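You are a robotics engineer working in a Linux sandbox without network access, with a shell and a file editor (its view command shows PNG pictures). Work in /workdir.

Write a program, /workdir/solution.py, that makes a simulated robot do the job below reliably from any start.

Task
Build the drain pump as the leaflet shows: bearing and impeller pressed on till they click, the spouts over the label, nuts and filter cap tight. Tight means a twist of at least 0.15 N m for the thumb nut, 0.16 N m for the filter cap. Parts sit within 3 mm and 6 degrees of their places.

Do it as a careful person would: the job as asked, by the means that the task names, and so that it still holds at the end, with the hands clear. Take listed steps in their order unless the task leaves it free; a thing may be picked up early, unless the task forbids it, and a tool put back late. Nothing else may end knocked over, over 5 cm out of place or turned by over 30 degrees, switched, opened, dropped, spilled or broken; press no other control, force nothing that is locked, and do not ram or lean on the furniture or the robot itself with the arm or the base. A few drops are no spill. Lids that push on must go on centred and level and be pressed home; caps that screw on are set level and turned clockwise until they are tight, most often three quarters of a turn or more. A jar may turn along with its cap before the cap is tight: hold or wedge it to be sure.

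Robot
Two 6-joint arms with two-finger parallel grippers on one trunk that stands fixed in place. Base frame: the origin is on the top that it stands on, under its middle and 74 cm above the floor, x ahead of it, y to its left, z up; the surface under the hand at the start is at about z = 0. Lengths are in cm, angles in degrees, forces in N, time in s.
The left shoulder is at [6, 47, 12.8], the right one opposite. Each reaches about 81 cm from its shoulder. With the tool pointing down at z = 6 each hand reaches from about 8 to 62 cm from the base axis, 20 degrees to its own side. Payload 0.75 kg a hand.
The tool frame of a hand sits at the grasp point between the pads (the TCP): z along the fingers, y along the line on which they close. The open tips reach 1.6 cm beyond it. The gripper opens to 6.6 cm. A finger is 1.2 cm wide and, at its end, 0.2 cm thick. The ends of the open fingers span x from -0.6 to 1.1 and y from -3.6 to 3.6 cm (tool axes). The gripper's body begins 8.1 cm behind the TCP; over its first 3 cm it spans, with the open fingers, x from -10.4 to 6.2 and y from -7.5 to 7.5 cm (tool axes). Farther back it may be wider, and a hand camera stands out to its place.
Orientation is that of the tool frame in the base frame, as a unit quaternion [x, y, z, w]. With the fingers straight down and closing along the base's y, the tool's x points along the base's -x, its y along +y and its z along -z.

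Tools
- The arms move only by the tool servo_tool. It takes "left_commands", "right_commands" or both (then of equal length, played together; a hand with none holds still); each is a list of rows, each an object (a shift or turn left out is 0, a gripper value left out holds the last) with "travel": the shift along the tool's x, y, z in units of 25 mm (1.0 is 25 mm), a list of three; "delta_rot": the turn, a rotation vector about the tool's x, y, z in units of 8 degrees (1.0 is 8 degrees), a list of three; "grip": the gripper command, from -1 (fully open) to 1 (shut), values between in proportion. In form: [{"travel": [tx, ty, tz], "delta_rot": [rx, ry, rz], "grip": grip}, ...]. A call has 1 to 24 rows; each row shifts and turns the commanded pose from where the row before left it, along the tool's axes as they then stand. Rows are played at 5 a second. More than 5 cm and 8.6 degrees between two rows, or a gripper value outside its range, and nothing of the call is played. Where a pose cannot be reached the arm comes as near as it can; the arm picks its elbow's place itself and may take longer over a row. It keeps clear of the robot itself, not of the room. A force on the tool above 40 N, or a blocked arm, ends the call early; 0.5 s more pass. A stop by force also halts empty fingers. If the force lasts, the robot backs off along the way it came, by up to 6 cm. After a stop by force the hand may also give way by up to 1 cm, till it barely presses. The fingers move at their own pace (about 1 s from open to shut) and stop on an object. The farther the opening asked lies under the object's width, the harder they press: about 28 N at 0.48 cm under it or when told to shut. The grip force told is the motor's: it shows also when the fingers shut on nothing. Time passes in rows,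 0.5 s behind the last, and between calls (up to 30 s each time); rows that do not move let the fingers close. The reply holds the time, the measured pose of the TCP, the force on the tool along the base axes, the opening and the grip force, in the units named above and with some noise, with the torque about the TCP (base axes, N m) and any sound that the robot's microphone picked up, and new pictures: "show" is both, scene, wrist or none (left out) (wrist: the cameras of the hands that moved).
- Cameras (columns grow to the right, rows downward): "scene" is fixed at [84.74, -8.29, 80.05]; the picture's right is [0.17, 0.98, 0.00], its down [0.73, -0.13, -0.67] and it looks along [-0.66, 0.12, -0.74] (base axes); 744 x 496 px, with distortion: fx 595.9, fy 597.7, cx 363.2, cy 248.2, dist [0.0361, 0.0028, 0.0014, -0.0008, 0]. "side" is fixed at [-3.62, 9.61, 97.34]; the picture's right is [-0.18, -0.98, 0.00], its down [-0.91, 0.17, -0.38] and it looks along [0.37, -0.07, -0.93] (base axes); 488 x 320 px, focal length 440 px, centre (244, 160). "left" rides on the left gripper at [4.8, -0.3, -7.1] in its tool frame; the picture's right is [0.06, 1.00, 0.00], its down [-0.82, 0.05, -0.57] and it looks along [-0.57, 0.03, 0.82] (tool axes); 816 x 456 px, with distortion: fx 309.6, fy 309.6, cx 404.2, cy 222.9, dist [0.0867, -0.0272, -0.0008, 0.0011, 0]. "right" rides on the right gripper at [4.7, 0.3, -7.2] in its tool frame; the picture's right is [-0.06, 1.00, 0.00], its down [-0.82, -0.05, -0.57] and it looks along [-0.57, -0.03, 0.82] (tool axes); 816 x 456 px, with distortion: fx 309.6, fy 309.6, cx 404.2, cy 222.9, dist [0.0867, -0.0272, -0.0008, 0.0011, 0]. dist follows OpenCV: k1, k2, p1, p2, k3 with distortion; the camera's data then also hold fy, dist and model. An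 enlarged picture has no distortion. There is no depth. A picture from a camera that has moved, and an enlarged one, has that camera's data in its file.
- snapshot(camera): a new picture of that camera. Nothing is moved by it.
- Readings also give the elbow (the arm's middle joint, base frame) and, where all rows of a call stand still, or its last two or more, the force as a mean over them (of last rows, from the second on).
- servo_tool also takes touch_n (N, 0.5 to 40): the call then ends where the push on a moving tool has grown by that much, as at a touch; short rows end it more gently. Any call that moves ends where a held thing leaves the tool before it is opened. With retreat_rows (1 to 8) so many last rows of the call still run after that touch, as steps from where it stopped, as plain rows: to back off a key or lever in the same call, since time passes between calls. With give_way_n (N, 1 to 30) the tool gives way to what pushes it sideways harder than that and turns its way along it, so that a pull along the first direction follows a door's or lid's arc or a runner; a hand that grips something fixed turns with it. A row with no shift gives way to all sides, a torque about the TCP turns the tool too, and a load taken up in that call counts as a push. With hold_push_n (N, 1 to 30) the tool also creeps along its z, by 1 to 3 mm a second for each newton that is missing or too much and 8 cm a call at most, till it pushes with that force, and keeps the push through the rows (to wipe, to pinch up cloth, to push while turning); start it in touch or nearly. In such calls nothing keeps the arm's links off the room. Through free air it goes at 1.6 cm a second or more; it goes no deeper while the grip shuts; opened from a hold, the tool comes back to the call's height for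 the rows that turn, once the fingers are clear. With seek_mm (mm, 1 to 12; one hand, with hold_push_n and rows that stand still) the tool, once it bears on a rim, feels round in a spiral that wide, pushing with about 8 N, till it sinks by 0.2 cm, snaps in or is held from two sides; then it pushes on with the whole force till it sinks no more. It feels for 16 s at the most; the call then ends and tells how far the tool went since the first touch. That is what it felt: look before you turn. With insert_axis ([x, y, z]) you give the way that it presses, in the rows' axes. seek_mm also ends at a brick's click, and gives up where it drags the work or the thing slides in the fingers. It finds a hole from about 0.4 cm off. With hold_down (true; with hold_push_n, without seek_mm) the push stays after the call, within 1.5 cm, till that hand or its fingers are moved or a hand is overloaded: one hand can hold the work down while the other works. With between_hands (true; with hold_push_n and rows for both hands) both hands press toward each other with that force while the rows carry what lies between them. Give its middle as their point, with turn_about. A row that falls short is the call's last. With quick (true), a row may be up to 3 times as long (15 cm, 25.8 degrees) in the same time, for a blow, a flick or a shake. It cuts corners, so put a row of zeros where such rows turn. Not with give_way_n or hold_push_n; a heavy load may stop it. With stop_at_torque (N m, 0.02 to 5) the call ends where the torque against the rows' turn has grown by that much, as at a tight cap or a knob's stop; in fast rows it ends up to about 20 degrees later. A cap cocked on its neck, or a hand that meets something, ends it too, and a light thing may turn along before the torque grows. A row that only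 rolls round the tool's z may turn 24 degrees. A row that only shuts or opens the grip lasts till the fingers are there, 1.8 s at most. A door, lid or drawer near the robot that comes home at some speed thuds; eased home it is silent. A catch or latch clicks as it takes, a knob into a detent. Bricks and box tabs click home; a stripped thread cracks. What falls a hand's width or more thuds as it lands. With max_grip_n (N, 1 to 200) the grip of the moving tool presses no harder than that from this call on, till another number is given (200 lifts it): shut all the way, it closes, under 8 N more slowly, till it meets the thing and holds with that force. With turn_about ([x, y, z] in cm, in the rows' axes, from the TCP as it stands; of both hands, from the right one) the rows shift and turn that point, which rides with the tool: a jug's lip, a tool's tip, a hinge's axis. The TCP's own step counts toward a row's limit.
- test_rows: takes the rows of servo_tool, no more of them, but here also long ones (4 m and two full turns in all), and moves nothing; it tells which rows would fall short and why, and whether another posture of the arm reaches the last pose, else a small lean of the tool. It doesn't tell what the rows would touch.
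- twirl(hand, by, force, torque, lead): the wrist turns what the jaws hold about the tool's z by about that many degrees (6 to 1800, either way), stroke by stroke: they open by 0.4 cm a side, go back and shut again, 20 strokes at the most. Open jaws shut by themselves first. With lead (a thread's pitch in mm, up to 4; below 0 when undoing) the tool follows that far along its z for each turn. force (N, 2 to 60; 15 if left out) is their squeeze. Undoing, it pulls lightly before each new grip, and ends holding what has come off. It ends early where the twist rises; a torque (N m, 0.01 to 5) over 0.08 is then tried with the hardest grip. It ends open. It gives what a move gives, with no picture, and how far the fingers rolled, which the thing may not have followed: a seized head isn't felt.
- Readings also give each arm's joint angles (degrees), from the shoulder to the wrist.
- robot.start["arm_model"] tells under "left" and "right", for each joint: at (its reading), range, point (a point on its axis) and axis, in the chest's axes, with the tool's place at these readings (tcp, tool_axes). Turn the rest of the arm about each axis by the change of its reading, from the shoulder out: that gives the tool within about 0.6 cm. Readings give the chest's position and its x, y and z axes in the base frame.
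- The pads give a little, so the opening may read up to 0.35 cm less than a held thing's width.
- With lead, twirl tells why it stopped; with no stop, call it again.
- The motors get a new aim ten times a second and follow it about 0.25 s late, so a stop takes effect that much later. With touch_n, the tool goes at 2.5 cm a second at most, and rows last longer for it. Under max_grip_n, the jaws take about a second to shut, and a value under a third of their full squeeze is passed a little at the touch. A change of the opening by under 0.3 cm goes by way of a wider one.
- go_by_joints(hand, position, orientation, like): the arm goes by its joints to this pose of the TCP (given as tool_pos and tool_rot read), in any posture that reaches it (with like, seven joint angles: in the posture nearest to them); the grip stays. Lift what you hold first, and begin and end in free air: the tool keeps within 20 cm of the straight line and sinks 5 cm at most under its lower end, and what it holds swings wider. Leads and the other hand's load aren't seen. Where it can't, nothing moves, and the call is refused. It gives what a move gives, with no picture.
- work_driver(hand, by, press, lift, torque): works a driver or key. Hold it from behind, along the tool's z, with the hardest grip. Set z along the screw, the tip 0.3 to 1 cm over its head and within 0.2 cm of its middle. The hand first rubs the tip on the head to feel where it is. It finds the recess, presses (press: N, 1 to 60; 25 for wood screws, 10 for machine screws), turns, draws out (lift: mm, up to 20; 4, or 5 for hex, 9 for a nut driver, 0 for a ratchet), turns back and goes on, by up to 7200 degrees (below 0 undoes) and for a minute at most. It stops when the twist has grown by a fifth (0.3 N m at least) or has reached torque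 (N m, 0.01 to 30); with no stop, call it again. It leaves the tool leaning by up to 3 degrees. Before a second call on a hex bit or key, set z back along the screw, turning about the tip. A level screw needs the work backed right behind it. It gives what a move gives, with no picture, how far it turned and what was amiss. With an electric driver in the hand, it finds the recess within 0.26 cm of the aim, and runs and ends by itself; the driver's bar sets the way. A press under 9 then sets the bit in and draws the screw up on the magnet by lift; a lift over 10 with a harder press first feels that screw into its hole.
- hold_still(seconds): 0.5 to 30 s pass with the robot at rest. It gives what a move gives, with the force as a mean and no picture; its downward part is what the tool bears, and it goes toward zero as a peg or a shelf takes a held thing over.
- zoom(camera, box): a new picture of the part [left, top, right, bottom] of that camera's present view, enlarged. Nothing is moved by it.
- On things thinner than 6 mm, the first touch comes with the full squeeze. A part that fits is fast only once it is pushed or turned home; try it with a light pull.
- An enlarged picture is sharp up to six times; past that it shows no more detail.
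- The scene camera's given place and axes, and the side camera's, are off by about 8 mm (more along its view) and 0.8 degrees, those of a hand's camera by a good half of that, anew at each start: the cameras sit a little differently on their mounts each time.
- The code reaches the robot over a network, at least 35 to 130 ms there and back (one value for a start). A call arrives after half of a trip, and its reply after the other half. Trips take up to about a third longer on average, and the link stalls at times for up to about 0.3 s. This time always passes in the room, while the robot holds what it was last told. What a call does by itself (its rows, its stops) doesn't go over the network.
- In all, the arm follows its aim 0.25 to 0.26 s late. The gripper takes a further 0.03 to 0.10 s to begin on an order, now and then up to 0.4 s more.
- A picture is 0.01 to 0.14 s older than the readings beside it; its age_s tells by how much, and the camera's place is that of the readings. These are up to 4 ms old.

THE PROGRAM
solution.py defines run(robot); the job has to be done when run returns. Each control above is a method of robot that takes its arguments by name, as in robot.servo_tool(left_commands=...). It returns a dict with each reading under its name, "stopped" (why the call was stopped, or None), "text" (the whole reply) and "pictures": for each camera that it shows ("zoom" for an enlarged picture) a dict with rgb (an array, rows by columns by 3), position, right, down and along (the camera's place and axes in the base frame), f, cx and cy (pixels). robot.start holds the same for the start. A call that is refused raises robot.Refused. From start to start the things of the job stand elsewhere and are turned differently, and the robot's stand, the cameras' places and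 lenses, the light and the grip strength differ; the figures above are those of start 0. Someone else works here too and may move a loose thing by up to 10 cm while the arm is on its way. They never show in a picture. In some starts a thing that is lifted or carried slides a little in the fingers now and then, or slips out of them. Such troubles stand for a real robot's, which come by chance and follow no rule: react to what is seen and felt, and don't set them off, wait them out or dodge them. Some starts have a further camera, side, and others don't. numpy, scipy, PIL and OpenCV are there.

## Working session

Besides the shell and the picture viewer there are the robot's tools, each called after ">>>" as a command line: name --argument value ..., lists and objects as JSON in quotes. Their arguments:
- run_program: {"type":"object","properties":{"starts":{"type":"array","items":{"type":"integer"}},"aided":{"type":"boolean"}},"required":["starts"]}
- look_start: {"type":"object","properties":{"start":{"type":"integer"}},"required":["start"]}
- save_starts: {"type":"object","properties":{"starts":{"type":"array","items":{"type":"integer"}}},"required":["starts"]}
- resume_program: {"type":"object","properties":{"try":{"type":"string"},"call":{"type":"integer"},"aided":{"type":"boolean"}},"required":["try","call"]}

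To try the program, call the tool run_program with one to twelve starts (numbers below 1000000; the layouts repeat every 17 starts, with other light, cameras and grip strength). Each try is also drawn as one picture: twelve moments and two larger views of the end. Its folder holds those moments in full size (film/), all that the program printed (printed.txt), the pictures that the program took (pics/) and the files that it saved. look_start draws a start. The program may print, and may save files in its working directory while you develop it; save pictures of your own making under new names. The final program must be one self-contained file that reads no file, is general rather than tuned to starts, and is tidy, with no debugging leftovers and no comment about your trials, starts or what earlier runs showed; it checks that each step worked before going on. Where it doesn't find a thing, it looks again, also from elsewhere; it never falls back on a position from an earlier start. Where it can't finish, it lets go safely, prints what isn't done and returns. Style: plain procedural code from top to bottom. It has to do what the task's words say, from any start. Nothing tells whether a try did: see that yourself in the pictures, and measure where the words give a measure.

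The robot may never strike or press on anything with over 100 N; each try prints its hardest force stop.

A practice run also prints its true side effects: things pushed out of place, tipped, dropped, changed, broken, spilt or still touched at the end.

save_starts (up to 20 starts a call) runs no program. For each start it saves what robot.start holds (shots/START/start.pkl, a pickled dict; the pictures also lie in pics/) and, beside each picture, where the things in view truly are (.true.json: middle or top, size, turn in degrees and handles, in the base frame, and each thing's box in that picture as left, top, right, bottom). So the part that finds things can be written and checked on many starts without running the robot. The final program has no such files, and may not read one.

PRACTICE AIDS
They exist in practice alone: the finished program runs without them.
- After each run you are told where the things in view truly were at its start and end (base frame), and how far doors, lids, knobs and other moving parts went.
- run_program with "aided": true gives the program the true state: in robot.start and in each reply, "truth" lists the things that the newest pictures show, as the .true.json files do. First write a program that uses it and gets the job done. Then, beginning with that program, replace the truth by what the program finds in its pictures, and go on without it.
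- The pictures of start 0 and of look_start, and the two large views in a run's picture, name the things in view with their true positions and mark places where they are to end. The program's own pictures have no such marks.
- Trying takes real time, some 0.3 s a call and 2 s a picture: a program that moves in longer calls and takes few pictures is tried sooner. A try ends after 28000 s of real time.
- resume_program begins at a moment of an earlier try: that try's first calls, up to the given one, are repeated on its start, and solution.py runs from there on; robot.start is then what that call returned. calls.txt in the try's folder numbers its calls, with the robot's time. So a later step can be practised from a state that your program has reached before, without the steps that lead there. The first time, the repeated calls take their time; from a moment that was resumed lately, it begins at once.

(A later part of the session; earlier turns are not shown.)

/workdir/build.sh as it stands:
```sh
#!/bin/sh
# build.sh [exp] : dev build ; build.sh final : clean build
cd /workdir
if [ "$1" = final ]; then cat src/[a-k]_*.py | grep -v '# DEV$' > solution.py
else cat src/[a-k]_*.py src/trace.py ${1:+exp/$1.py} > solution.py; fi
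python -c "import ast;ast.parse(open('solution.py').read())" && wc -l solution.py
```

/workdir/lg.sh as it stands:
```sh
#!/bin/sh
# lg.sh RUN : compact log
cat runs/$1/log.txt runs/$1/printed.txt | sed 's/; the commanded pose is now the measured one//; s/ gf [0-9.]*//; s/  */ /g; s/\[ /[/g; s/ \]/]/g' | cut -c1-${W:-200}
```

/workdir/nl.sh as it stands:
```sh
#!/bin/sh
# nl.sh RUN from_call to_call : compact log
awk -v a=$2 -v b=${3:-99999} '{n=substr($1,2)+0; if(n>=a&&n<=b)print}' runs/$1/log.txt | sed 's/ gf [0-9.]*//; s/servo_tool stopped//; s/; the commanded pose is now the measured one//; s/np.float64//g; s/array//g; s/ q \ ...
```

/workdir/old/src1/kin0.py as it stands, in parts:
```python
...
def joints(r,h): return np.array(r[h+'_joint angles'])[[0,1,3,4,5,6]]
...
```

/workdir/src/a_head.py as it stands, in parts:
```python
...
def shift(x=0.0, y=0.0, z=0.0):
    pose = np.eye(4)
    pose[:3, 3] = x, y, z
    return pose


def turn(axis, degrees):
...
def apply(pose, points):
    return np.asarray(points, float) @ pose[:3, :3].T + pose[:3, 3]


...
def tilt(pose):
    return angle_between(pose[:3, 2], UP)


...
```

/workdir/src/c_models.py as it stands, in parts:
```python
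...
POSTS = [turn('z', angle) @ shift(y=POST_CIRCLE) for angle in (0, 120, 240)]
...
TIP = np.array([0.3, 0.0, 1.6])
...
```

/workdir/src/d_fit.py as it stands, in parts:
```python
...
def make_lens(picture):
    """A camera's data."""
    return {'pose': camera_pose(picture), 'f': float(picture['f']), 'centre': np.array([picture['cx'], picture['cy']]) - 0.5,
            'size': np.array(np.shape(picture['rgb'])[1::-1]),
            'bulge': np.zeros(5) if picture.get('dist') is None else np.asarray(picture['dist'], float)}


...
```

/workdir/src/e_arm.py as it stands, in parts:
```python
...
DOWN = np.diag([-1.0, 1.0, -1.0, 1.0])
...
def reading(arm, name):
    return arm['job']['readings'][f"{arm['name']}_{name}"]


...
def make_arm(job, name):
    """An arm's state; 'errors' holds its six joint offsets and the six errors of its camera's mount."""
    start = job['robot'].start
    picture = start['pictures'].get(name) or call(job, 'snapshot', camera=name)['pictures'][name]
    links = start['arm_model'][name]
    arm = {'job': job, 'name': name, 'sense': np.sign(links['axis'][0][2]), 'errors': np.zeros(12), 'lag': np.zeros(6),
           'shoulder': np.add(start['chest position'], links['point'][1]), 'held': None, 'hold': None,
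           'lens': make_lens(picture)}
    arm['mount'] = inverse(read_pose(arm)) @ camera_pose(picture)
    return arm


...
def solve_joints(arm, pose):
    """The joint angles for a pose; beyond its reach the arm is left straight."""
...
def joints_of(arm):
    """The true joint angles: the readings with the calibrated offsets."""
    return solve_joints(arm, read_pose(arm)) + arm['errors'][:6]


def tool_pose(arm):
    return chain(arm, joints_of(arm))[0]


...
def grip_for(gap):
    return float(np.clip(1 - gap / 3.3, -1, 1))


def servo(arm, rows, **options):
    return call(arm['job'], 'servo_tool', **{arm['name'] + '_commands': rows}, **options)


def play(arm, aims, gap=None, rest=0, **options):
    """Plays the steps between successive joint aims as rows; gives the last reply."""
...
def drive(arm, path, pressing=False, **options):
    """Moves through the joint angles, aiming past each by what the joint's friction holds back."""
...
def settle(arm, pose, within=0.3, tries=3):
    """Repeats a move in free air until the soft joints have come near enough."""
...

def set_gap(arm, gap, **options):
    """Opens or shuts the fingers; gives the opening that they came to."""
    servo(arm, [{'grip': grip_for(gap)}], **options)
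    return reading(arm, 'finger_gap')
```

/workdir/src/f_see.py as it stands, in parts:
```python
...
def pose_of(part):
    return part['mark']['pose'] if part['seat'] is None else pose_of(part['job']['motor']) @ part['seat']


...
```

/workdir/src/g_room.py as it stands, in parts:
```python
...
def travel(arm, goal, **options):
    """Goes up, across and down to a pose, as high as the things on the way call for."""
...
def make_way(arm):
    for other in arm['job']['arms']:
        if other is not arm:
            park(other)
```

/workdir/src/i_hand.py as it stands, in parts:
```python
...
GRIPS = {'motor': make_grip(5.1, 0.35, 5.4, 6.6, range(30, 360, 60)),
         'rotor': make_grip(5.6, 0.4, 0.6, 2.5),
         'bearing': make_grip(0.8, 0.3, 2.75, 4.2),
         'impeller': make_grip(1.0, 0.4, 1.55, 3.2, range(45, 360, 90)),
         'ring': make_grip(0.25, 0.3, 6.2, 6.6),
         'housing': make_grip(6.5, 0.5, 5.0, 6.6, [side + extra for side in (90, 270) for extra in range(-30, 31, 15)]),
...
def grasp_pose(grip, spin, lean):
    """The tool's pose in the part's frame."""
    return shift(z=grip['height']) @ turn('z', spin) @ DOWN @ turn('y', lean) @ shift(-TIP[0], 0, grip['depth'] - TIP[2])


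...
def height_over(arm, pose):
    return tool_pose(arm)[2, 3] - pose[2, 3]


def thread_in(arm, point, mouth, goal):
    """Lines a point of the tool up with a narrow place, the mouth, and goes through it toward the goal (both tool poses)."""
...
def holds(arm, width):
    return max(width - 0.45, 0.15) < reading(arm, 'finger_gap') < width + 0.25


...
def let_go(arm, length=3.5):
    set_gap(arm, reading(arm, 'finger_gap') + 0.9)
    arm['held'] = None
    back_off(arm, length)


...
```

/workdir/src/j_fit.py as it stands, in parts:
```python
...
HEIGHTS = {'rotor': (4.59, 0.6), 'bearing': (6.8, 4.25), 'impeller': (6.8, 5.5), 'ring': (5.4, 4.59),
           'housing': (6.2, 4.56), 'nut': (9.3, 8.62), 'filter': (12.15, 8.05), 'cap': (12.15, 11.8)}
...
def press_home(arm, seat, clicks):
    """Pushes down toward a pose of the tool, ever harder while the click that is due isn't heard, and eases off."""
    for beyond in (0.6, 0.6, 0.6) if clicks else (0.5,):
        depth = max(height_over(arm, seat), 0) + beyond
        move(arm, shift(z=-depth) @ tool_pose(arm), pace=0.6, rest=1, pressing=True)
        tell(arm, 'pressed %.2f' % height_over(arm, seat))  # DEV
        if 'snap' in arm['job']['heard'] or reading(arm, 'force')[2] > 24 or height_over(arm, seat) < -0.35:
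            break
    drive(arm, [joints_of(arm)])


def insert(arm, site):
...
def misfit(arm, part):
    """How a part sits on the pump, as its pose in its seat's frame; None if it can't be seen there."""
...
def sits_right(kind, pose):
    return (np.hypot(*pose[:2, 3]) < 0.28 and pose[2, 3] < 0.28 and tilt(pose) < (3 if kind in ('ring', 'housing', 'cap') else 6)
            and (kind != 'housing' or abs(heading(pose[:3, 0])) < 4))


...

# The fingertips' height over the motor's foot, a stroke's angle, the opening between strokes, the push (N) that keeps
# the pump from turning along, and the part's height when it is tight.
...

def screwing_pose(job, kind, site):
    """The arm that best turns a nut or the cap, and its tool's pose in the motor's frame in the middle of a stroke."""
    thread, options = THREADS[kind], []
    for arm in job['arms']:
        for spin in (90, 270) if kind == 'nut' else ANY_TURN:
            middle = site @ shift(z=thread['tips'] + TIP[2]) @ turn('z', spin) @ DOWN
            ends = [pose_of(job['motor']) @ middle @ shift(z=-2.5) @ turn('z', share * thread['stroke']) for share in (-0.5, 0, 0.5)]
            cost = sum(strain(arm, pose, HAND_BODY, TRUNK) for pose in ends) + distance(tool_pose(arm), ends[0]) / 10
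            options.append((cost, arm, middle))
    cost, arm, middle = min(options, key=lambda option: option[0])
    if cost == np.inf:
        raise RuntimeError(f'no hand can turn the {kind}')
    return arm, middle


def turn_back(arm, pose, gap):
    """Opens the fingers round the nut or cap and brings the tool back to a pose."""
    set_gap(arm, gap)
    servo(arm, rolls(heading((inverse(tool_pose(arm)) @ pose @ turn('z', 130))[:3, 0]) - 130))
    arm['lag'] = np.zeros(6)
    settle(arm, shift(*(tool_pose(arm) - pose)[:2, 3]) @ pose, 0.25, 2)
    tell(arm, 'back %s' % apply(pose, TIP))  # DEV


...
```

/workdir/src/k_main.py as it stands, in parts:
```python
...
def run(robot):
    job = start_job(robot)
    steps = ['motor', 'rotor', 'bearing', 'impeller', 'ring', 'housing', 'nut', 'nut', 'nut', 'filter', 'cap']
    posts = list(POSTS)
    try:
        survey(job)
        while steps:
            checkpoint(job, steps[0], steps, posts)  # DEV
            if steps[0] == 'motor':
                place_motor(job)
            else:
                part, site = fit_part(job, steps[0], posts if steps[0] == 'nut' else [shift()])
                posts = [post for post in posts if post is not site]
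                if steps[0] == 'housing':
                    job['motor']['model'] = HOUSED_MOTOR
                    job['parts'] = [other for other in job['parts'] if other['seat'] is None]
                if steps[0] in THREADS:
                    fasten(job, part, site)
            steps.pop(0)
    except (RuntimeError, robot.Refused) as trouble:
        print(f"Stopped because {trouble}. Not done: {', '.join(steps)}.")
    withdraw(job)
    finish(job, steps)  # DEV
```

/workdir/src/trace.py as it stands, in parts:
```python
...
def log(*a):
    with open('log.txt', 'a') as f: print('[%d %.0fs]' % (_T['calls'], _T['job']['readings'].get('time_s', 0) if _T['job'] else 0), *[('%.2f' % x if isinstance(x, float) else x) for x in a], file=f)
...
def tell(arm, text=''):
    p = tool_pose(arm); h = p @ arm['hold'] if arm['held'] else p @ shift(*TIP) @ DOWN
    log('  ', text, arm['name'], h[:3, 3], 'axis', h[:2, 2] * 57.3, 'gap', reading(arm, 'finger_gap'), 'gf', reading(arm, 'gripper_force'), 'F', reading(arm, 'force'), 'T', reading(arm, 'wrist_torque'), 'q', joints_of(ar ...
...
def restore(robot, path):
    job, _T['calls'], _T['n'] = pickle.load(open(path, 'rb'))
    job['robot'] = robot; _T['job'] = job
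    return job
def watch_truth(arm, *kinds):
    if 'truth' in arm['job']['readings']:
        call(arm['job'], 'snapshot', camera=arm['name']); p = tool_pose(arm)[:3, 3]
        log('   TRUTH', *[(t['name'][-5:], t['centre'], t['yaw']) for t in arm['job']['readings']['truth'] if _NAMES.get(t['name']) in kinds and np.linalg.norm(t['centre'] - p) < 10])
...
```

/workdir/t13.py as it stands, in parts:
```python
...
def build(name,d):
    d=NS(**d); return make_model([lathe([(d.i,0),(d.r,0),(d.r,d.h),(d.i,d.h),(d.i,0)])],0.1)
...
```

```bash
cd /workdir && ls exp; ls runs/014_start7; cat exp/$(ls -t exp | sed -n 2p) | head -50; W=170 ./lg.sh 014_start7 | sed 's/ q \[.*//' | tail -22; tail -12 runs/014_start7/calls.txt | cut -c1-200
```

```text
cal1.py
col.py
e1.py
e2.py
e3.py
e4.py
e5.py
e6.py
e7.py
e8.py
id1.py
lib2.py
lib4.py
look1.py
calls.txt
ck_cap_342.pkl
film
film.png
pics
printed.txt
solution.py
tr
trace.pkl
def relook(arm, site):
    motor = arm['job']['motor']; m = pose_of(motor)
    view = close_up(arm, apply(m, motor['model']['points']), 1.5)
    fit = search(motor['model'], [m @ site @ turn('z', -a) @ inverse(site) for a in range(-5, 70, 5)], spread(.5, .15, .7, 4), view, 1.2, screens_near(arm['job'], motor))
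    move_mark(motor, fit['pose'], .3); log('relook', look(arm, motor, view))
def run(robot):
    job = restore(robot, '/workdir/runs/013_start7/ck_cap_308.pkl')
    job['readings'].update({k: v for k, v in robot.start.items() if k != 'pictures'}); job['heard'] = []
    L, arm = job['arms']; motor = job['motor']
    cap = [p for p in job['parts'] if p['kind'] == 'cap'][0]
    n = 0
    for i in range(7):
        straddle(arm, shift(), 12.4, ANY_TURN, 6.6); tight = pressed_turn(arm, 120, 8); tell(arm); set_gap(arm, 6.6); tell(arm, 'open')
        arm['lag'] = np.zeros(6)
        move(arm, tool_pose(arm) @ shift(z=-4), pace=1.2); relook(arm, shift()); look_at_fitted(arm, cap, shift(z=10.8)); truth(job, 'motor', 'cap')
        n += tight
        if n == 2: break
    watch(job, 'cap', apply(pose_of(motor), (0, 0, 12)), 'cap'); checkpoint(job, 'cap')
[329 553s] right [24.76 -2.9 13.12] axis [0.29 -0.39] gap 5.54 F [-0.1, 0.8, 0.0] T [-0.03, 0.03, -0.39]
[330 554s] open right [24.77 -2.9 13.12] axis [0.28 -0.39] gap 6.61 F [0.7, 0.4, 0.2] T [-0.08, -0.01, -0.06]
[332 555s] #074 motor s=0.75 n=341 [24.95 -2.63 0.92] tilt 0.2 d [0. -0. -0. -0. -0.01 -0.01]
[332 555s] relook True
[333 555s] #075 fitted cap s=0.67 n=418 [24.95 -2.58 11.74] tilt 0.4 d [-0.01 0.02 0.04 0.58 0.02 140.32]
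[333 555s] TRUTH pump motor [24.4, -3.9, 5.6] 173.00 0 [0.9, 10.2]
[333 555s] TRUTH filter cap [24.6, -2.8, 13.8] 133.00 0 [11.8, 15.7]
[335 562s] straddle [25.09 -2.88 13.3] right [25.12 -2.84 13.48] axis [-0.13 -0.23] gap 6.61 F [0.3, 1.4, 3.5] T [-0.1, -0.03, -0.08]
[337 564s] ! servo_tool stopped in row 3 (right hand): the torque grew by the amount asked []
[337 564s] pressed turn right [24.99 -2.64 13.46] axis [0.07 -0.85] gap 5.65 F [0.5, 4.2, 0.4] T [0.1, 0.1, -0.4]
[337 564s] TRUTH pump motor [24.3, -3.7, 5.6] 165.00 0 [0.9, 10.2]
[337 564s] TRUTH filter cap [24.6, -2.5, 13.8] 126.00 0 [11.8, 15.7]
[337 564s] right [24.99 -2.64 13.46] axis [0.07 -0.85] gap 5.65 F [0.5, 4.2, 0.4] T [0.1, 0.1, -0.4]
[338 565s] open right [24.98 -2.86 13.45] axis [0.11 -0.18] gap 6.61 F [-2.4, -6.0, -1.9] T [0.13, 0.03, -0.07]
[340 567s] #076 motor s=0.75 n=350 [24.96 -2.43 0.85] tilt 0.3 d [-0. -0. -0. -0.02 0.01 -0.01]
[340 567s] relook True
[341 567s] #077 fitted cap s=0.62 n=419 [24.96 -2.4 11.71] tilt 0.5 d [-0.01 0.01 0.01 -0.61 0.19 140.86]
[341 567s] TRUTH pump motor [24.2, -3.7, 5.6] 165.00 0 [0.9, 10.2]
[341 567s] TRUTH filter cap [24.6, -2.6, 13.8] 127.00 0 [11.8, 15.7]
[342 567s] #078 cap
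[342 567s] TRUTH filter cap [24.6, -2.6, 13.8] 127.00 0 [11.8, 15.7]
[342 567s] CHECKPOINT cap real 371 cpu 10
331 555.4 s servo_tool
332 555.5 s zoom
333 557.0 s zoom
334 560.2 s servo_tool
335 561.8 s servo_tool
336 563.2 s servo_tool
337 564.3 s servo_tool
338 565.3 s servo_tool
339 566.9 s servo_tool
340 567.0 s zoom
341 568.5 s zoom
342 569.4 s zoomcat: runs/014_start7/log.txt: No such file or directory
```

```bash
cd /workdir && grep -A9 "def pressed_turn" exp/*.py old/src1/* | cut -d- -f2- | head -14; grep -h "TRUTH pump motor\|pressed turn" runs/014_start7/printed.txt | sed 's/axis.*gap/gap/; s/ q .*//' | cut -c1-140 | head -12; ls runs/018_start7/*.pkl runs/018_start1/*.pkl runs/018_start0/*.pkl | grep nut
```

```text
old/src1/i_fit.py:def pressed_turn(arm, angle, push):
    """Turns clockwise while pressing the pump onto the board; tells whether the twist rose to tight."""
    set_gap(arm, 0)
    reply = servo(arm, rolls(angle, int(angle / 7.5)), hold_push_n=push, stop_at_torque=TIGHT, show='wrist')
    tell(arm, 'pressed turn'); truth(arm['job'], 'motor', 'cap')
    return 'torque' in (reply['stopped'] or '')


[312 519s]    pressed turn right [24.56 -2.64 12.96] gap 5.65 gf 29.00 F [0.7, 4.3, 13.9] T [-0.18, 0.25, 0.09]
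[312 519s]    TRUTH pump motor [24.4, -4.0, 5.6] 172.00 0 [0.9, 10.2]
[316 522s]    TRUTH pump motor [24.4, -4.0, 5.6] 172.00 0 [0.9, 10.2]
[320 536s]    pressed turn right [24.72 -2.71 13.17] gap 5.57 gf 28.50 F [1.9, -1.1, 10.4] T [-0.51, 0.04, 0.11]
[320 536s]    TRUTH pump motor [24.4, -4.0, 5.6] 172.00 0 [0.9, 10.2]
[324 539s]    TRUTH pump motor [24.4, -4.0, 5.6] 172.00 0 [0.9, 10.2]
[329 553s]    pressed turn right [24.76 -2.9  13.12] gap 5.54 gf 28.70 F [-0.1, 0.8, 0.0] T [-0.03, 0.03, -0.39]
[329 553s]    TRUTH pump motor [24.4, -3.9, 5.6] 173.00 0 [0.9, 10.2]
[333 555s]    TRUTH pump motor [24.4, -3.9, 5.6] 173.00 0 [0.9, 10.2]
[337 564s]    pressed turn right [24.99 -2.64 13.46] gap 5.65 gf 29.00 F [0.5, 4.2, 0.4] T [0.1, 0.1, -0.4]
[337 564s]    TRUTH pump motor [24.3, -3.7, 5.6] 165.00 0 [0.9, 10.2]
[341 567s]    TRUTH pump motor [24.2, -3.7, 5.6] 165.00 0 [0.9, 10.2]
runs/018_start0/ck_nut_190.pkl
runs/018_start1/ck_nut_181.pkl
runs/018_start1/ck_nut_277.pkl
runs/018_start7/ck_nut_170.pkl
```

```bash
cd /workdir && W=170 ./nl.sh 018_start0 114 131; sed -n 1,3p runs/018_start0/calls.txt; sed -n 10,13p runs/018_start0/calls.txt
```

```text
[114 147s] trimmed [22.98 -0.16 7.7 ] left [23.01 -0.16 8.09] axis [ 0.23 -0.41] gap 2.58 F [-2.3, 4.8, -1.4] T [0.14, -0.01, -0.09] q6 25.5
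[115 149s] entered -1.01 left [23.12 -0.13 6.69] axis [-0.09 -0.27] gap 2.58 F [4.3, -10.7, 0.2] T [0.06, 0.1, 0.07] q6 25.2
[116 151s] ! servo_tool None ['heard: snap']
[116 151s] pressed 0.05 left [23.09 -0.19 5.2 ] axis [-0.29 0.17] gap 2.58 F [0.6, -1.8, 9.6] T [0.3, 0.26, 0.14] q6 25.2
[117 152s] ! servo_tool None ['heard: pop']
[120 154s] #062 motor s=0.59 n=570 [22.95 -0.22 0.87] tilt 0.1 d [-0.03 -0.07 -0.03 0.01 -0.03 0.06]
[121 154s] #063 fitted bearing s=0.80 n=291 [22.95 -0.24 5.29] tilt 0.4 d [ 0. -0.02 0.14 -0.41 -0.02 -0. ]
[125 159s] trimmed [22.95 -0.22 6.94] left [23.03 -0.28 7.86] axis [-0.06 0.41] gap 1.48 F [-3.2, 7.4, -1.4] T [0.0, -0.03, 0.03] q6 
[127 163s] ! servo_tool None ['heard: snap']
[127 163s] pressed 0.02 left [23.18 -0.13 6.37] axis [-0.35 0.03] gap 1.41 F [1.9, -1.6, 13.5] T [0.28, 0.23, -0.01] q6 24.8
[130 165s] #064 motor s=0.57 n=412 [22.98 -0.2 0.92] tilt 0.3 d [ 0.04 0.02 0.02 0.26 0.05 -0.02]
[131 165s] #065 fitted bearing s=0.85 n=265 [22.97 -0.21 5.19] tilt 0.4 d [-0.02 -0. 0.04 -0.41 -0.15 -0. ]
[131 165s] MISFIT bearing felt [-0.1 -0.06 0.04] seen (([0.01, 0.02, 0.04]), (0.4))
[131 165s] CHECKPOINT impeller real 329 cpu 34
[131 165s] FIT impeller left
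1 0.1 s zoom
2 0.3 s zoom
3 0.4 s zoom
10 1.3 s zoom
11 21.9 s servo_tool
12 23.3 s servo_tool
13 23.4 s zoom
```

```bash
cd /workdir && python - <<'EOF'
import re
def sub(f,a,b,n=1):
    s=open(f).read(); assert s.count(a)>=1,(f,a); open(f,'w').write(s.replace(a,b) if n==0 else s.replace(a,b,n))
sub('src/j_fit.py',"""            break
    drive(arm, [joints_of(arm)])
""","""            break
""")
sub('src/j_fit.py',"while the click that is due isn't heard, and eases off.","while the click that is due isn't heard.")
sub('src/i_hand.py',"""    set_gap(arm, reading(arm, 'finger_gap') + 0.9)
    arm['held'] = None""","""    \"\"\"Opens the fingers while easing off any push, and draws them back.\"\"\"
    drive(arm, [joints_of(arm)], gap=reading(arm, 'finger_gap') + 0.9, rest=2)
    arm['held'] = None""")
sub('src/e_arm.py',"""def set_gap(arm, gap, **options):""","def set_gap(arm, gap):")
sub('src/e_arm.py',"""[{'grip': grip_for(gap)}], **options)""","[{'grip': grip_for(gap)}], max_grip_n=200)")
s=open('src/j_fit.py').read()
a=s.index("# The fingertips' height over the motor's foot"); b=s.index("def screwing_pose")
s=s[:a]+'''# The fingertips' height over the motor's foot, a stroke's angle, the opening between strokes, the thread's pitch and the
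# part's height when it is tight. To keep the pump from turning along, a nut is run down with a grip so light that it slips
# once the nut is snug, and the cap while the pump is pressed onto the board.
THREADS = {'nut': {'tips': 9.0, 'stroke': 78, 'opening': 2.8, 'pitch': 0.1, 'tight': 8.02, 'care': {'max_grip_n': 8}},
           'cap': {'tips': 12.5, 'stroke': 219, 'opening': 6.6, 'pitch': 0.3, 'tight': 10.9,
                   'care': {'hold_push_n': 7, 'stop_at_torque': 0.1}}}
TIGHT_TWIST = 0.2


def rolls(angle, step=23.6):
    count = int(np.ceil(abs(angle) / step)) or 1
    return [{'delta_rot': [0, 0, angle / count / 8]} for _ in range(count)]


def stroke_rows(thread, sink=0.0):
    """Rows that open the fingers, go down by sink and roll back, then shut them and roll on."""
    back, on = rolls(8 - thread['stroke']), rolls(thread['stroke'] - 8)
    return [{'grip': grip_for(thread['opening']), 'travel': [0, 0, sink / 2.5], 'delta_rot': [0, 0, -1]}, *back,
            on[0] | {'grip': 1}, *on[1:], {'delta_rot': [0, 0, 1]}]


'''+s[b:]
a=s.index("def turn_back")
s=s[:a]+'''def take_up(arm, pose, gap):
    """Opens the fingers round the nut or cap, brings the tool to the height and turn of a pose and slackens the joints."""
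    set_gap(arm, gap)
    servo(arm, rolls((solve_joints(arm, pose) - joints_of(arm))[5] * arm['sense']))
    arm['lag'] = np.zeros(6)
    settle(arm, shift(*(tool_pose(arm) - pose)[:2, 3] / 2) @ pose, 0.25, 2)
    play(arm, [joints_of(arm) + arm['lag'], joints_of(arm)])
    arm['lag'] = np.zeros(6)
    tell(arm, 'taken up %s' % apply(pose, TIP))  # DEV


def tighten(arm, idle):
    """Turns on in short steps while pressing the pump down; tells whether the twist rose over the idle one to tight."""
    twists = [0.0]
    while len(twists) < 7 and max(twists) < TIGHT_TWIST + 0.06 and sum(twist > TIGHT_TWIST for twist in twists) < 2:
        servo(arm, [{}] * (4 if len(twists) == 1 else 1) + rolls(6, 3), hold_push_n=7)
        twists.append(reading(arm, 'wrist_torque')[2] - idle)
        tell(arm, 'tighten %.2f' % twists[-1])  # DEV
    return max(twists) > TIGHT_TWIST


def screw_down(arm, kind, middle, rise):
    """Turns a nut or the cap that is rise too high clockwise, in strokes about a pose of the tool; tells whether it came tight."""
    thread, width = THREADS[kind], GRIPS[kind]['width']
    travel(arm, shift(z=2.5) @ middle, gap=thread['opening'] + 1)
    thread_in(arm, TIP, shift(z=1.3 if kind == 'nut' else 2.2) @ middle, middle)
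    tell(arm, 'straddle %s' % apply(middle, TIP))  # DEV
    set_gap(arm, 0)
    if not holds(arm, width):
        return False
    if rise > 0.4:
        servo(arm, rolls(36, 9), hold_push_n=3)
        tell(arm, 'first')  # DEV
    take_up(arm, middle @ turn('z', thread['stroke'] / 2), thread['opening'])
    strokes, idle = 24 // len(stroke_rows(thread)), arm['idle twists']
    for _ in range(int(np.ceil((max(rise, 0) / thread['pitch'] + 0.5) * 420 / thread['stroke'] / strokes))):
        rows = stroke_rows(thread, height_over(arm, middle) / 2) + stroke_rows(thread) * (strokes - 1)
        stopped = servo(arm, rows, **thread['care'])['stopped']
        tell(arm, 'spin'); watch_truth(arm, kind, 'motor')  # DEV
        if stopped or not holds(arm, width):
            break
        if rise > 0.4:
            idle.append(reading(arm, 'wrist_torque')[2])
    take_up(arm, middle @ turn('z', -15), thread['opening'])
    set_gap(arm, 0)
    return holds(arm, width) and tighten(arm, np.median(idle))


def fasten(job, part, site):
    """Screws a nut or the cap that rests on its thread down until it is tight and seen to be home."""
    kind = part['kind']
    part['seat'], rise = site @ shift(z=THREADS[kind]['tight']), HEIGHTS[kind][1] - THREADS[kind]['tight']
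    for _ in range(4):
        arm, middle = screwing_pose(job, kind, site)
        make_way(arm)
        tight = screw_down(arm, kind, pose_of(job['motor']) @ middle, rise)
        let_go(arm, 4)
        pose = misfit(arm, part)
        log('FASTENED', kind, tight, None if pose is None else (pose[:3, 3], round(tilt(pose), 1))); watch_truth(arm, kind, 'motor')  # DEV
        if tight and (pose is None or sits_right(kind, pose)):
            return
        rise = 0.2 if pose is None else pose[2, 3]
    raise RuntimeError(f"the {kind} won't come tight")


'''
s=s.replace("@ turn('z', spin) @ DOWN\n            ends","@ turn('z', spin) @ DOWN @ shift(x=-TIP[0] / 2)\n            ends")
open('src/j_fit.py','w').write(s)
sub('src/e_arm.py',"'lens': make_lens(picture)}","'lens': make_lens(picture), 'idle twists': [0.12]}")
s=open('src/k_main.py').read()
s=s.replace("""    steps = ['motor', 'rotor', 'bearing', 'impeller', 'ring', 'housing', 'nut', 'nut', 'nut', 'filter', 'cap']
    posts = list(POSTS)
""","""    steps = ['motor', 'rotor', 'bearing', 'impeller', 'ring', 'housing', 'nut', 'nut', 'nut', 'filter', 'cap']
    posts = list(POSTS)
    steps, posts = job.get('extra', (steps, posts))  # DEV
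""")
open('src/k_main.py','w').write(s)
EOF
cat > resume.sh <<'EOF'
#!/bin/sh
# resume.sh RUN CALL [extra exp] : dev build that continues from a checkpoint
cd /workdir
cat > exp/_res.py <<EOT
def start_job(robot):
    job = restore(robot, '$(ls /workdir/runs/$1/ck_*_$2.pkl | head -1)')
    job['readings'].update({k: v for k, v in robot.start.items() if k != 'pictures'})
    for arm in job['arms']: arm.setdefault('idle twists', [0.12])
    return job
def survey(job): pass
EOT
[ -n "$3" ] && cat exp/$3.py >> exp/_res.py
./build.sh _res
EOF
chmod +x resume.sh
cat > exp/e9.py <<'EOF'
_f0, _s0, _K = fasten, stroke_rows, [0]
def fasten(job, part, site):
    _K[0] += 1
    if _K[0] == 2: THREADS['nut']['care'] = {}
    if _K[0] == 3: THREADS['nut']['care'] = {'max_grip_n': 11}
    _f0(job, part, site)
def stroke_rows(thread, sink=0.0):
    return [r | {'grip': grip_for(2.0)} if _K[0] == 2 and r.get('grip') == 1 else r for r in _s0(thread, sink)]
EOF
./build.sh && python mock.py 7 && ./resume.sh 018_start7 170 e9
```

```text
1733 solution.py
7 calls 347 t 594 cpu 16 visits 6 reloc ['motor'] hits {('motor', None): (6, 133, -0.1)}
1747 solution.py
```

>>> resume_program --try "018_start7" --call 170 --aided true

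```text
start 7: the program ran to its end; ended at 1159 s after 630 calls; force stops 0; side effects: none; picture: runs/019_start7/film.png
truly, at the start (base frame, cm): pump motor middle [23.8, -3.5, 5.6], turned -166.0 degrees; magnet rotor middle [24.9, -22.1, 4.0], turned -50.0 degrees; seal ring middle [34.1, 14.8, 2.0], turned -91.0 degrees; pump housing middle [37.4, -24.3, 4.7], turned -91.0 degrees; fluff filter middle [29.3, 30.8, 3.5], turned 5.0 degrees; brass bearing middle [25.8, 23.4, 1.5], turned 54.0 degrees; impeller middle [18.1, 24.1, 1.7], turned 129.0 degrees; thumb nut middle [26.8, -42.6, 1.7], turned -94.0 degrees; thumb nut middle [40.6, 3.8, 1.7], turned -9.0 degrees; thumb nut middle [36.1, -15.0, 1.7], turned -113.0 degrees; filter cap middle [18.1, -35.8, 2.9], turned 109.0 degrees; drain pump kit board middle [42.3, -3.8, 0.9], turned -91.0 degrees; leaflet middle [59.4, -4.1, 14.2], turned -91.0 degrees
truly, at the end (base frame, cm): pump motor middle [32.9, 3.5, 5.6], turned 147.0 degrees; magnet rotor middle [33.5, 4.4, 4.6], turned -49.0 degrees; seal ring middle [33.5, 4.4, 5.8], turned -108.0 degrees; pump housing middle [33.5, 4.5, 9.3], turned 147.0 degrees; fluff filter middle [33.5, 4.5, 11.5], turned -81.0 degrees; brass bearing middle [33.5, 4.4, 5.8], turned -16.0 degrees; impeller middle [33.5, 4.4, 7.2], turned 132.0 degrees; thumb nut middle [30.4, -0.2, 9.7], turned -17.0 degrees; thumb nut middle [31.0, 9.4, 9.7], turned -66.0 degrees; thumb nut middle [39.1, 4.1, 9.7], turned -166.0 degrees; filter cap middle [33.4, 4.4, 14.2], turned -32.0 degrees
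Stopped because the cap won't come tight. Not done: cap.
```

```bash
cd /workdir; cat > sp.py <<'EOF'
import sys,re
# sp.py RUN a b: compact screwing log
L=open('runs/%s/log.txt'%sys.argv[1]).read().splitlines(); a=int(sys.argv[2]); b=int(sys.argv[3]) if len(sys.argv)>3 else 1e9
out=[]
for l in L:
    m=re.match(r'\[(\d+) (\d+)s\]\s*(.*)',l)
    if not m or not a<=int(m[1])<=b: continue
    t=re.sub(r' +',' ',m[3]).replace('[ ','[').replace(' ]',']')
    if 'snapshot' in t or re.match('TRUTH [a-z]',t) or t.startswith(('trimmed','down','shut')): continue
    t=re.sub(r' axis \[[^\]]*\]','',t); t=re.sub(r' q \[.* ([-\d.]+)\]',r' q6 \1',t); t=re.sub(r'T \[[^,]*, [^,]*, ([^\]]*)\]',r'Tz \1',t)
    t=t.replace('np.float64','').replace('array','').replace('servo_tool stopped','').replace('; the commanded pose is now the measured one','').replace(', ',' ').replace("'",'')
    if t.startswith('#'): t=re.sub(r'n=\d+ .* tilt [\d.]+','',t)
    if t.startswith('TRUTH') and out: out[-1]+=' |'+t[5:].replace('motor ','').replace(' 5.6]',']').replace('b nut ','').replace('.0)',')')[:55]
    else: out.append('%s %s %s'%(m[1],m[2],t[:130]))
print('\n'.join(out))
EOF
python sp.py 019_start7 171 330
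```

```text
172 228 #076 nut s=0.69  d [-0.01 -0.04 0.09 0.37 0.15 -0.11]
178 237 #077 held nut s=0.68  d [-0.03 -0.02 0.1 0.15 -0.12 -0.03]
179 237 #078 motor s=0.82  d [0.04 0.04 -0.12 0.4 -0.15 -0.01]
183 243 entered -0.66 right [21.52 -5.52 9.5] gap 2.03 gf 28.80 F [4.5 8.0 4.6] Tz 0.03 q6 -4.8
184 244 pressed 0.02 right [21.53 -5.51 9.5] gap 2.03 gf 28.90 F [1.5 -0.3 15.5] Tz 0.0 q6 -4.6
187 247 #079 motor s=0.78  d [0.01 0.07 -0.08 0.28 -0.07 0.12]
188 247 #080 fitted nut s=0.73  d [-0.02 0. 0.05 -0.77 0.28 -0.]
188 247 MISFIT nut felt [-0.01 -0. 0.01] seen (([0.02 0.  0.05]) (0.8))
191 252 straddle [21.49 -5.64 9.87] right [21.48 -5.69 9.65] gap 3.83 gf 0.00 F [4.1 10.5 0.2] Tz 0.04 q6 -5.3
193 254 first right [21.38 -5.61 9.61] gap 2.03 gf 29.60 F [3.2 5.2 7.5] Tz 0.08 q6 30.7
198 258 taken up [21.33 -5.52 9.87] right [21.43 -5.39 9.95] gap 2.81 gf 0.00 F [-0.4 0.0 -1.1] Tz -0.1 q6 33.6
199 264 spin right [21.46 -5.47 9.94] gap 2.06 gf 8.20 F [2.5 4.2 1.8] Tz 0.16 q6 32.9 | ([22.2 -1.1] 165) ([21.0 -5.5 10.2] 145)
201 269 spin right [21.37 -5.44 9.92] gap 2.15 gf 6.20 F [0.2 -1.0 -0.1] Tz 0.08 q6 33.2 | ([22.1 -1.1] 164) ([20.9 -5.4 10.2] 19)
203 275 spin right [21.43 -5.46 9.89] gap 2.06 gf 8.20 F [0.6 1.3 0.0] Tz 0.08 q6 33. | ([22.2 -1.1] 165) ([21.0 -5.4 10.2] -107)
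205 280 spin right [21.4 -5.48 9.88] gap 2.06 gf 8.20 F [-0.2 -1.7 1.0] Tz 0.1 q6 33. | ([22.2 -1.1] 165) ([21.0 -5.4 10.1] 110)
207 286 spin right [21.34 -5.47 9.87] gap 2.15 gf 7.30 F [-0.3 -2.4 -1.0] Tz 0.09 q6 33.2 | ([22.2 -1.1] 165) ([21.0 -5.4 10.1] -49)
209 291 spin right [21.36 -5.46 9.87] gap 2.15 gf 5.30 F [-0.5 -2.7 -0.2] Tz 0.08 q6 33.1 | ([22.2 -1.1] 165) ([21.0 -5.4 10.1] 169)
211 296 spin right [21.39 -5.44 9.86] gap 2.09 gf 7.80 F [-0.3 -0.6 0.1] Tz 0.08 q6 33. | ([22.2 -1.0] 165) ([21.0 -5.4 10.0] 41)
213 302 spin right [21.39 -5.47 9.86] gap 2.12 gf 5.40 F [0.7 0.8 0.9] Tz 0.13 q6 33.1 | ([22.3 -1.0] 165) ([21.1 -5.4 10.0] -76)
215 307 spin right [21.38 -5.47 9.86] gap 2.06 gf 8.10 F [-0.5 -0.7 -0.6] Tz 0.1 q6 33.2 | ([22.3 -1.0] 165) ([21.1 -5.4 10.0] 144)
217 313 spin right [21.38 -5.44 9.86] gap 2.09 gf 4.80 F [-0.5 -3.9 -0.9] Tz 0.09 q6 33.1 | ([22.2 -1.1] 164) ([21.0 -5.4 9.9] 4)
219 318 spin right [21.35 -5.45 9.87] gap 2.06 gf 7.60 F [-1.6 -1.0 0.1] Tz 0.12 q6 33.2 | ([22.2 -1.1] 164) ([21.0 -5.4 9.9] -143)
221 324 spin right [21.33 -5.47 9.86] gap 2.15 gf 5.60 F [0.5 0.1 0.1] Tz 0.08 q6 33.1 | ([22.3 -1.0] 164) ([21.1 -5.4 9.8] 85)
225 327 taken up [21.57 -5.65 9.87] right [21.59 -5.54 9.86] gap 2.84 gf 0.00 F [0.6 2.5 0.1] Tz -0.08 q6 -20.1
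227 330 tighten 0.00 right [21.54 -5.52 9.87] gap 2.03 gf 29.20 F [0.1 -0.3 9.4] Tz 0.09 q6 -15.
228 331 tighten 0.02 right [21.53 -5.5 9.87] gap 2.03 gf 29.10 F [0.3 0.7 11.5] Tz 0.11 q6 -8.8
229 332 tighten 0.01 right [21.51 -5.49 9.86] gap 2.03 gf 29.30 F [0.1 -1.2 10.0] Tz 0.1 q6 -2.8
230 333 tighten 0.04 right [21.52 -5.46 9.86] gap 2.03 gf 29.10 F [1.3 2.4 12.1] Tz 0.13 q6 3.1
231 334 tighten 0.04 right [21.5 -5.45 9.86] gap 2.03 gf 29.00 F [-1.0 -2.6 6.8] Tz 0.13 q6 9.1
232 335 tighten 0.03 right [21.48 -5.44 9.85] gap 2.03 gf 28.90 F [-0.1 -1.0 13.1] Tz 0.12 q6 15.2
235 339 #081 motor s=0.77  d [0.12 0.25 -0.09 -0.06 -0.42 -0.61]
236 339 #082 fitted nut s=0.71  d [0.02 -0.02 0.15 -0.45 0.12 -0.01]
236 339 FASTENED nut False (([-0.03 0.01 0.15]) (0.5)) | ([22.3 -1.0] 165) ([21.1 -5.3 9.8] 52)
244 348 straddle [21.52 -5.39 9.88] right [21.4 -5.24 10.12] gap 3.83 gf 0.10 F [4.2 6.9 1.0] Tz 0.08 q6 -4.2
249 353 taken up [21.35 -5.28 9.88] right [21.12 -5.28 9.99] gap 2.78 gf 0.10 F [-0.3 0.4 0.2] Tz -0.01 q6 35.1
250 358 spin right [21.17 -5.37 9.94] gap 2.12 gf 8.10 F [1.8 2.5 -0.3] Tz 0.09 q6 34.6 | ([22.1 -1.0] 163) ([20.8 -5.3 9.8] -98)
252 364 spin right [21.2 -5.35 9.93] gap 2.12 gf 7.10 F [-1.3 -3.9 -0.1] Tz 0.13 q6 34.7 | ([22.1 -1.1] 163) ([20.8 -5.4 9.7] 115)
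254 369 spin right [21.21 -5.35 9.92] gap 2.06 gf 8.00 F [0.0 -2.8 -0.1] Tz 0.11 q6 34.8 | ([22.1 -1.1] 163) ([20.8 -5.4 9.7] -1)
256 375 spin right [21.26 -5.35 9.97] gap 2.15 gf 7.60 F [2.6 1.4 -0.5] Tz 0.11 q6 34.5 | ([22.1 -1.0] 163) ([20.8 -5.3 9.7] -46)
260 378 taken up [21.59 -5.4 9.88] right [21.48 -5.45 9.97] gap 2.84 gf 0.00 F [-0.5 0.0 -0.2] Tz -0.04 q6 -19.
262 380 tighten 0.11 right [21.39 -5.4 9.95] gap 2.06 gf 29.60 F [0.3 -0.9 10.2] Tz 0.2 q6 -14.1
263 382 tighten 0.16 right [21.38 -5.4 9.94] gap 2.06 gf 28.50 F [0.7 -0.2 10.6] Tz 0.25 q6 -8.3
264 383 tighten 0.19 right [21.39 -5.29 9.92] gap 2.09 gf 29.10 F [2.0 2.9 9.9] Tz 0.28 q6 -2.
265 384 tighten 0.15 right [21.41 -5.23 9.91] gap 2.09 gf 29.10 F [0.8 1.0 7.6] Tz 0.24 q6 3.8
266 385 tighten 0.08 right [21.47 -5.17 9.91] gap 2.06 gf 29.40 F [2.6 4.3 11.6] Tz 0.17 q6 9.7
267 386 tighten 0.00 right [21.48 -5.17 9.88] gap 2.03 gf 28.50 F [-0.8 -3.9 5.3] Tz 0.09 q6 16.1
270 390 #083 motor s=0.79  d [-0.03 0.03 -0.07 0.05 -0.3 -1.35]
271 390 #084 fitted nut s=0.73  d [0.01 -0.01 0.04 0.03 0.56 0.]
271 390 FASTENED nut False (([-0.01 0.01 0.04]) (0.6)) | ([22.2 -1.0] 163) ([20.9 -5.3 9.7] -58)
275 395 straddle [21.34 -5.35 9.88] right [21.5 -5.44 9.79] gap 3.83 gf 0.00 F [4.0 10.4 0.7] Tz 0.05 q6 -2.6
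281 401 taken up [21.18 -5.23 9.88] right [21.31 -5.44 9.93] gap 2.78 gf 0.10 F [-0.2 2.3 0.6] Tz -0.04 q6 36.3
282 407 spin right [21.32 -5.37 9.88] gap 2.15 gf 8.20 F [1.7 2.5 0.5] Tz 0.14 q6 35.4 | ([22.3 -1.0] 163) ([21.0 -5.3 9.7] -58)
284 412 spin right [21.29 -5.5 9.82] gap 2.15 gf 8.70 F [-0.4 -1.8 -0.3] Tz 0.13 q6 35.3 | ([22.3 -1.1] 163) ([21.0 -5.4 9.7] -59)
289 416 taken up [21.42 -5.36 9.88] right [21.49 -5.62 9.85] gap 2.84 gf 0.00 F [-1.5 -4.9 -1.4] Tz 0.02 q6 -18.6
291 419 tighten 0.27 right [21.48 -5.57 9.83] gap 2.00 gf 29.00 F [-0.1 1.5 10.2] Tz 0.36 q6 -14.
294 422 #085 motor s=0.75  d [0.15 -0.04 -0.04 -0.05 -0.41 -0.53]
295 422 #086 fitted nut s=0.70  d [0.03 -0.02 0.04 -0.4 0.22 -0.01]
295 422 FASTENED nut True (([-0.03 0.01 0.04]) (0.5)) | ([22.3 -1.1] 163) ([21.0 -5.4 9.7] -60)
296 422 CHECKPOINT nut real 718 cpu 6
296 422 FIT nut left
299 431 #087 nut s=0.10  d [-0.05 -0.84 0.17 0.31 -0.24 8.24]
300 431 #088 rough nut s=0.32  d [1.02 -4.23 -0.19 0.08 0.96 0.06]
301 431 #089 nut s=0.25  d [1.03 -4.28 -0.14 0.63 -0.04 -0.61]
301 431 LOSE nut [41.06 4.06 0.9]
301 431 FIT nut right
304 438 #090 nut s=0.74  d [0.05 -0.04 0.14 0.11 0.12 0.14]
310 446 #091 held nut s=0.62  d [-0.08 -0.05 0.15 -0.3 -0.17 -0.02]
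311 446 #092 motor s=0.70  d [0.01 -0.05 0.01 -0.17 -0.12 0.34]
317 454 entered 0.09 right [28.92 1.4 10.29] gap 2.03 gf 29.10 F [6.0 11.4 6.8] Tz 0.09 q6 22.1
318 461 !  in row 3 (right hand): it sank and bears again or is held from two sides [the right tool went since the first touch: [-0.39 -0.
318 461 sought -0.66 right [28.54 0.99 9.54] gap 2.03 gf 29.00 F [-2.4 -6.2 -2.3] Tz 0.0 q6 22.4
319 462 pressed 0.03 right [28.56 1. 9.54] gap 2.03 gf 29.30 F [-1.6 -3.5 9.0] Tz 0.01 q6 22.3
322 465 #093 motor s=0.72  d [-0.16 -0.18 0. -0.16 -0.2 -1.31]
323 465 #094 fitted nut s=0.77  d [0.05 -0.02 0.04 -0.53 -0.19 -0.01]
323 465 MISFIT nut felt [0.26 -0.14 0.01] seen (([0.02 0.04 0.04]) (0.6))
330 475 straddle [28.35 0.96 9.91] right [28.69 0.86 9.78] gap 3.83 gf 0.10 F [6.4 16.6 2.1] Tz -0.07 q6 52.8
```

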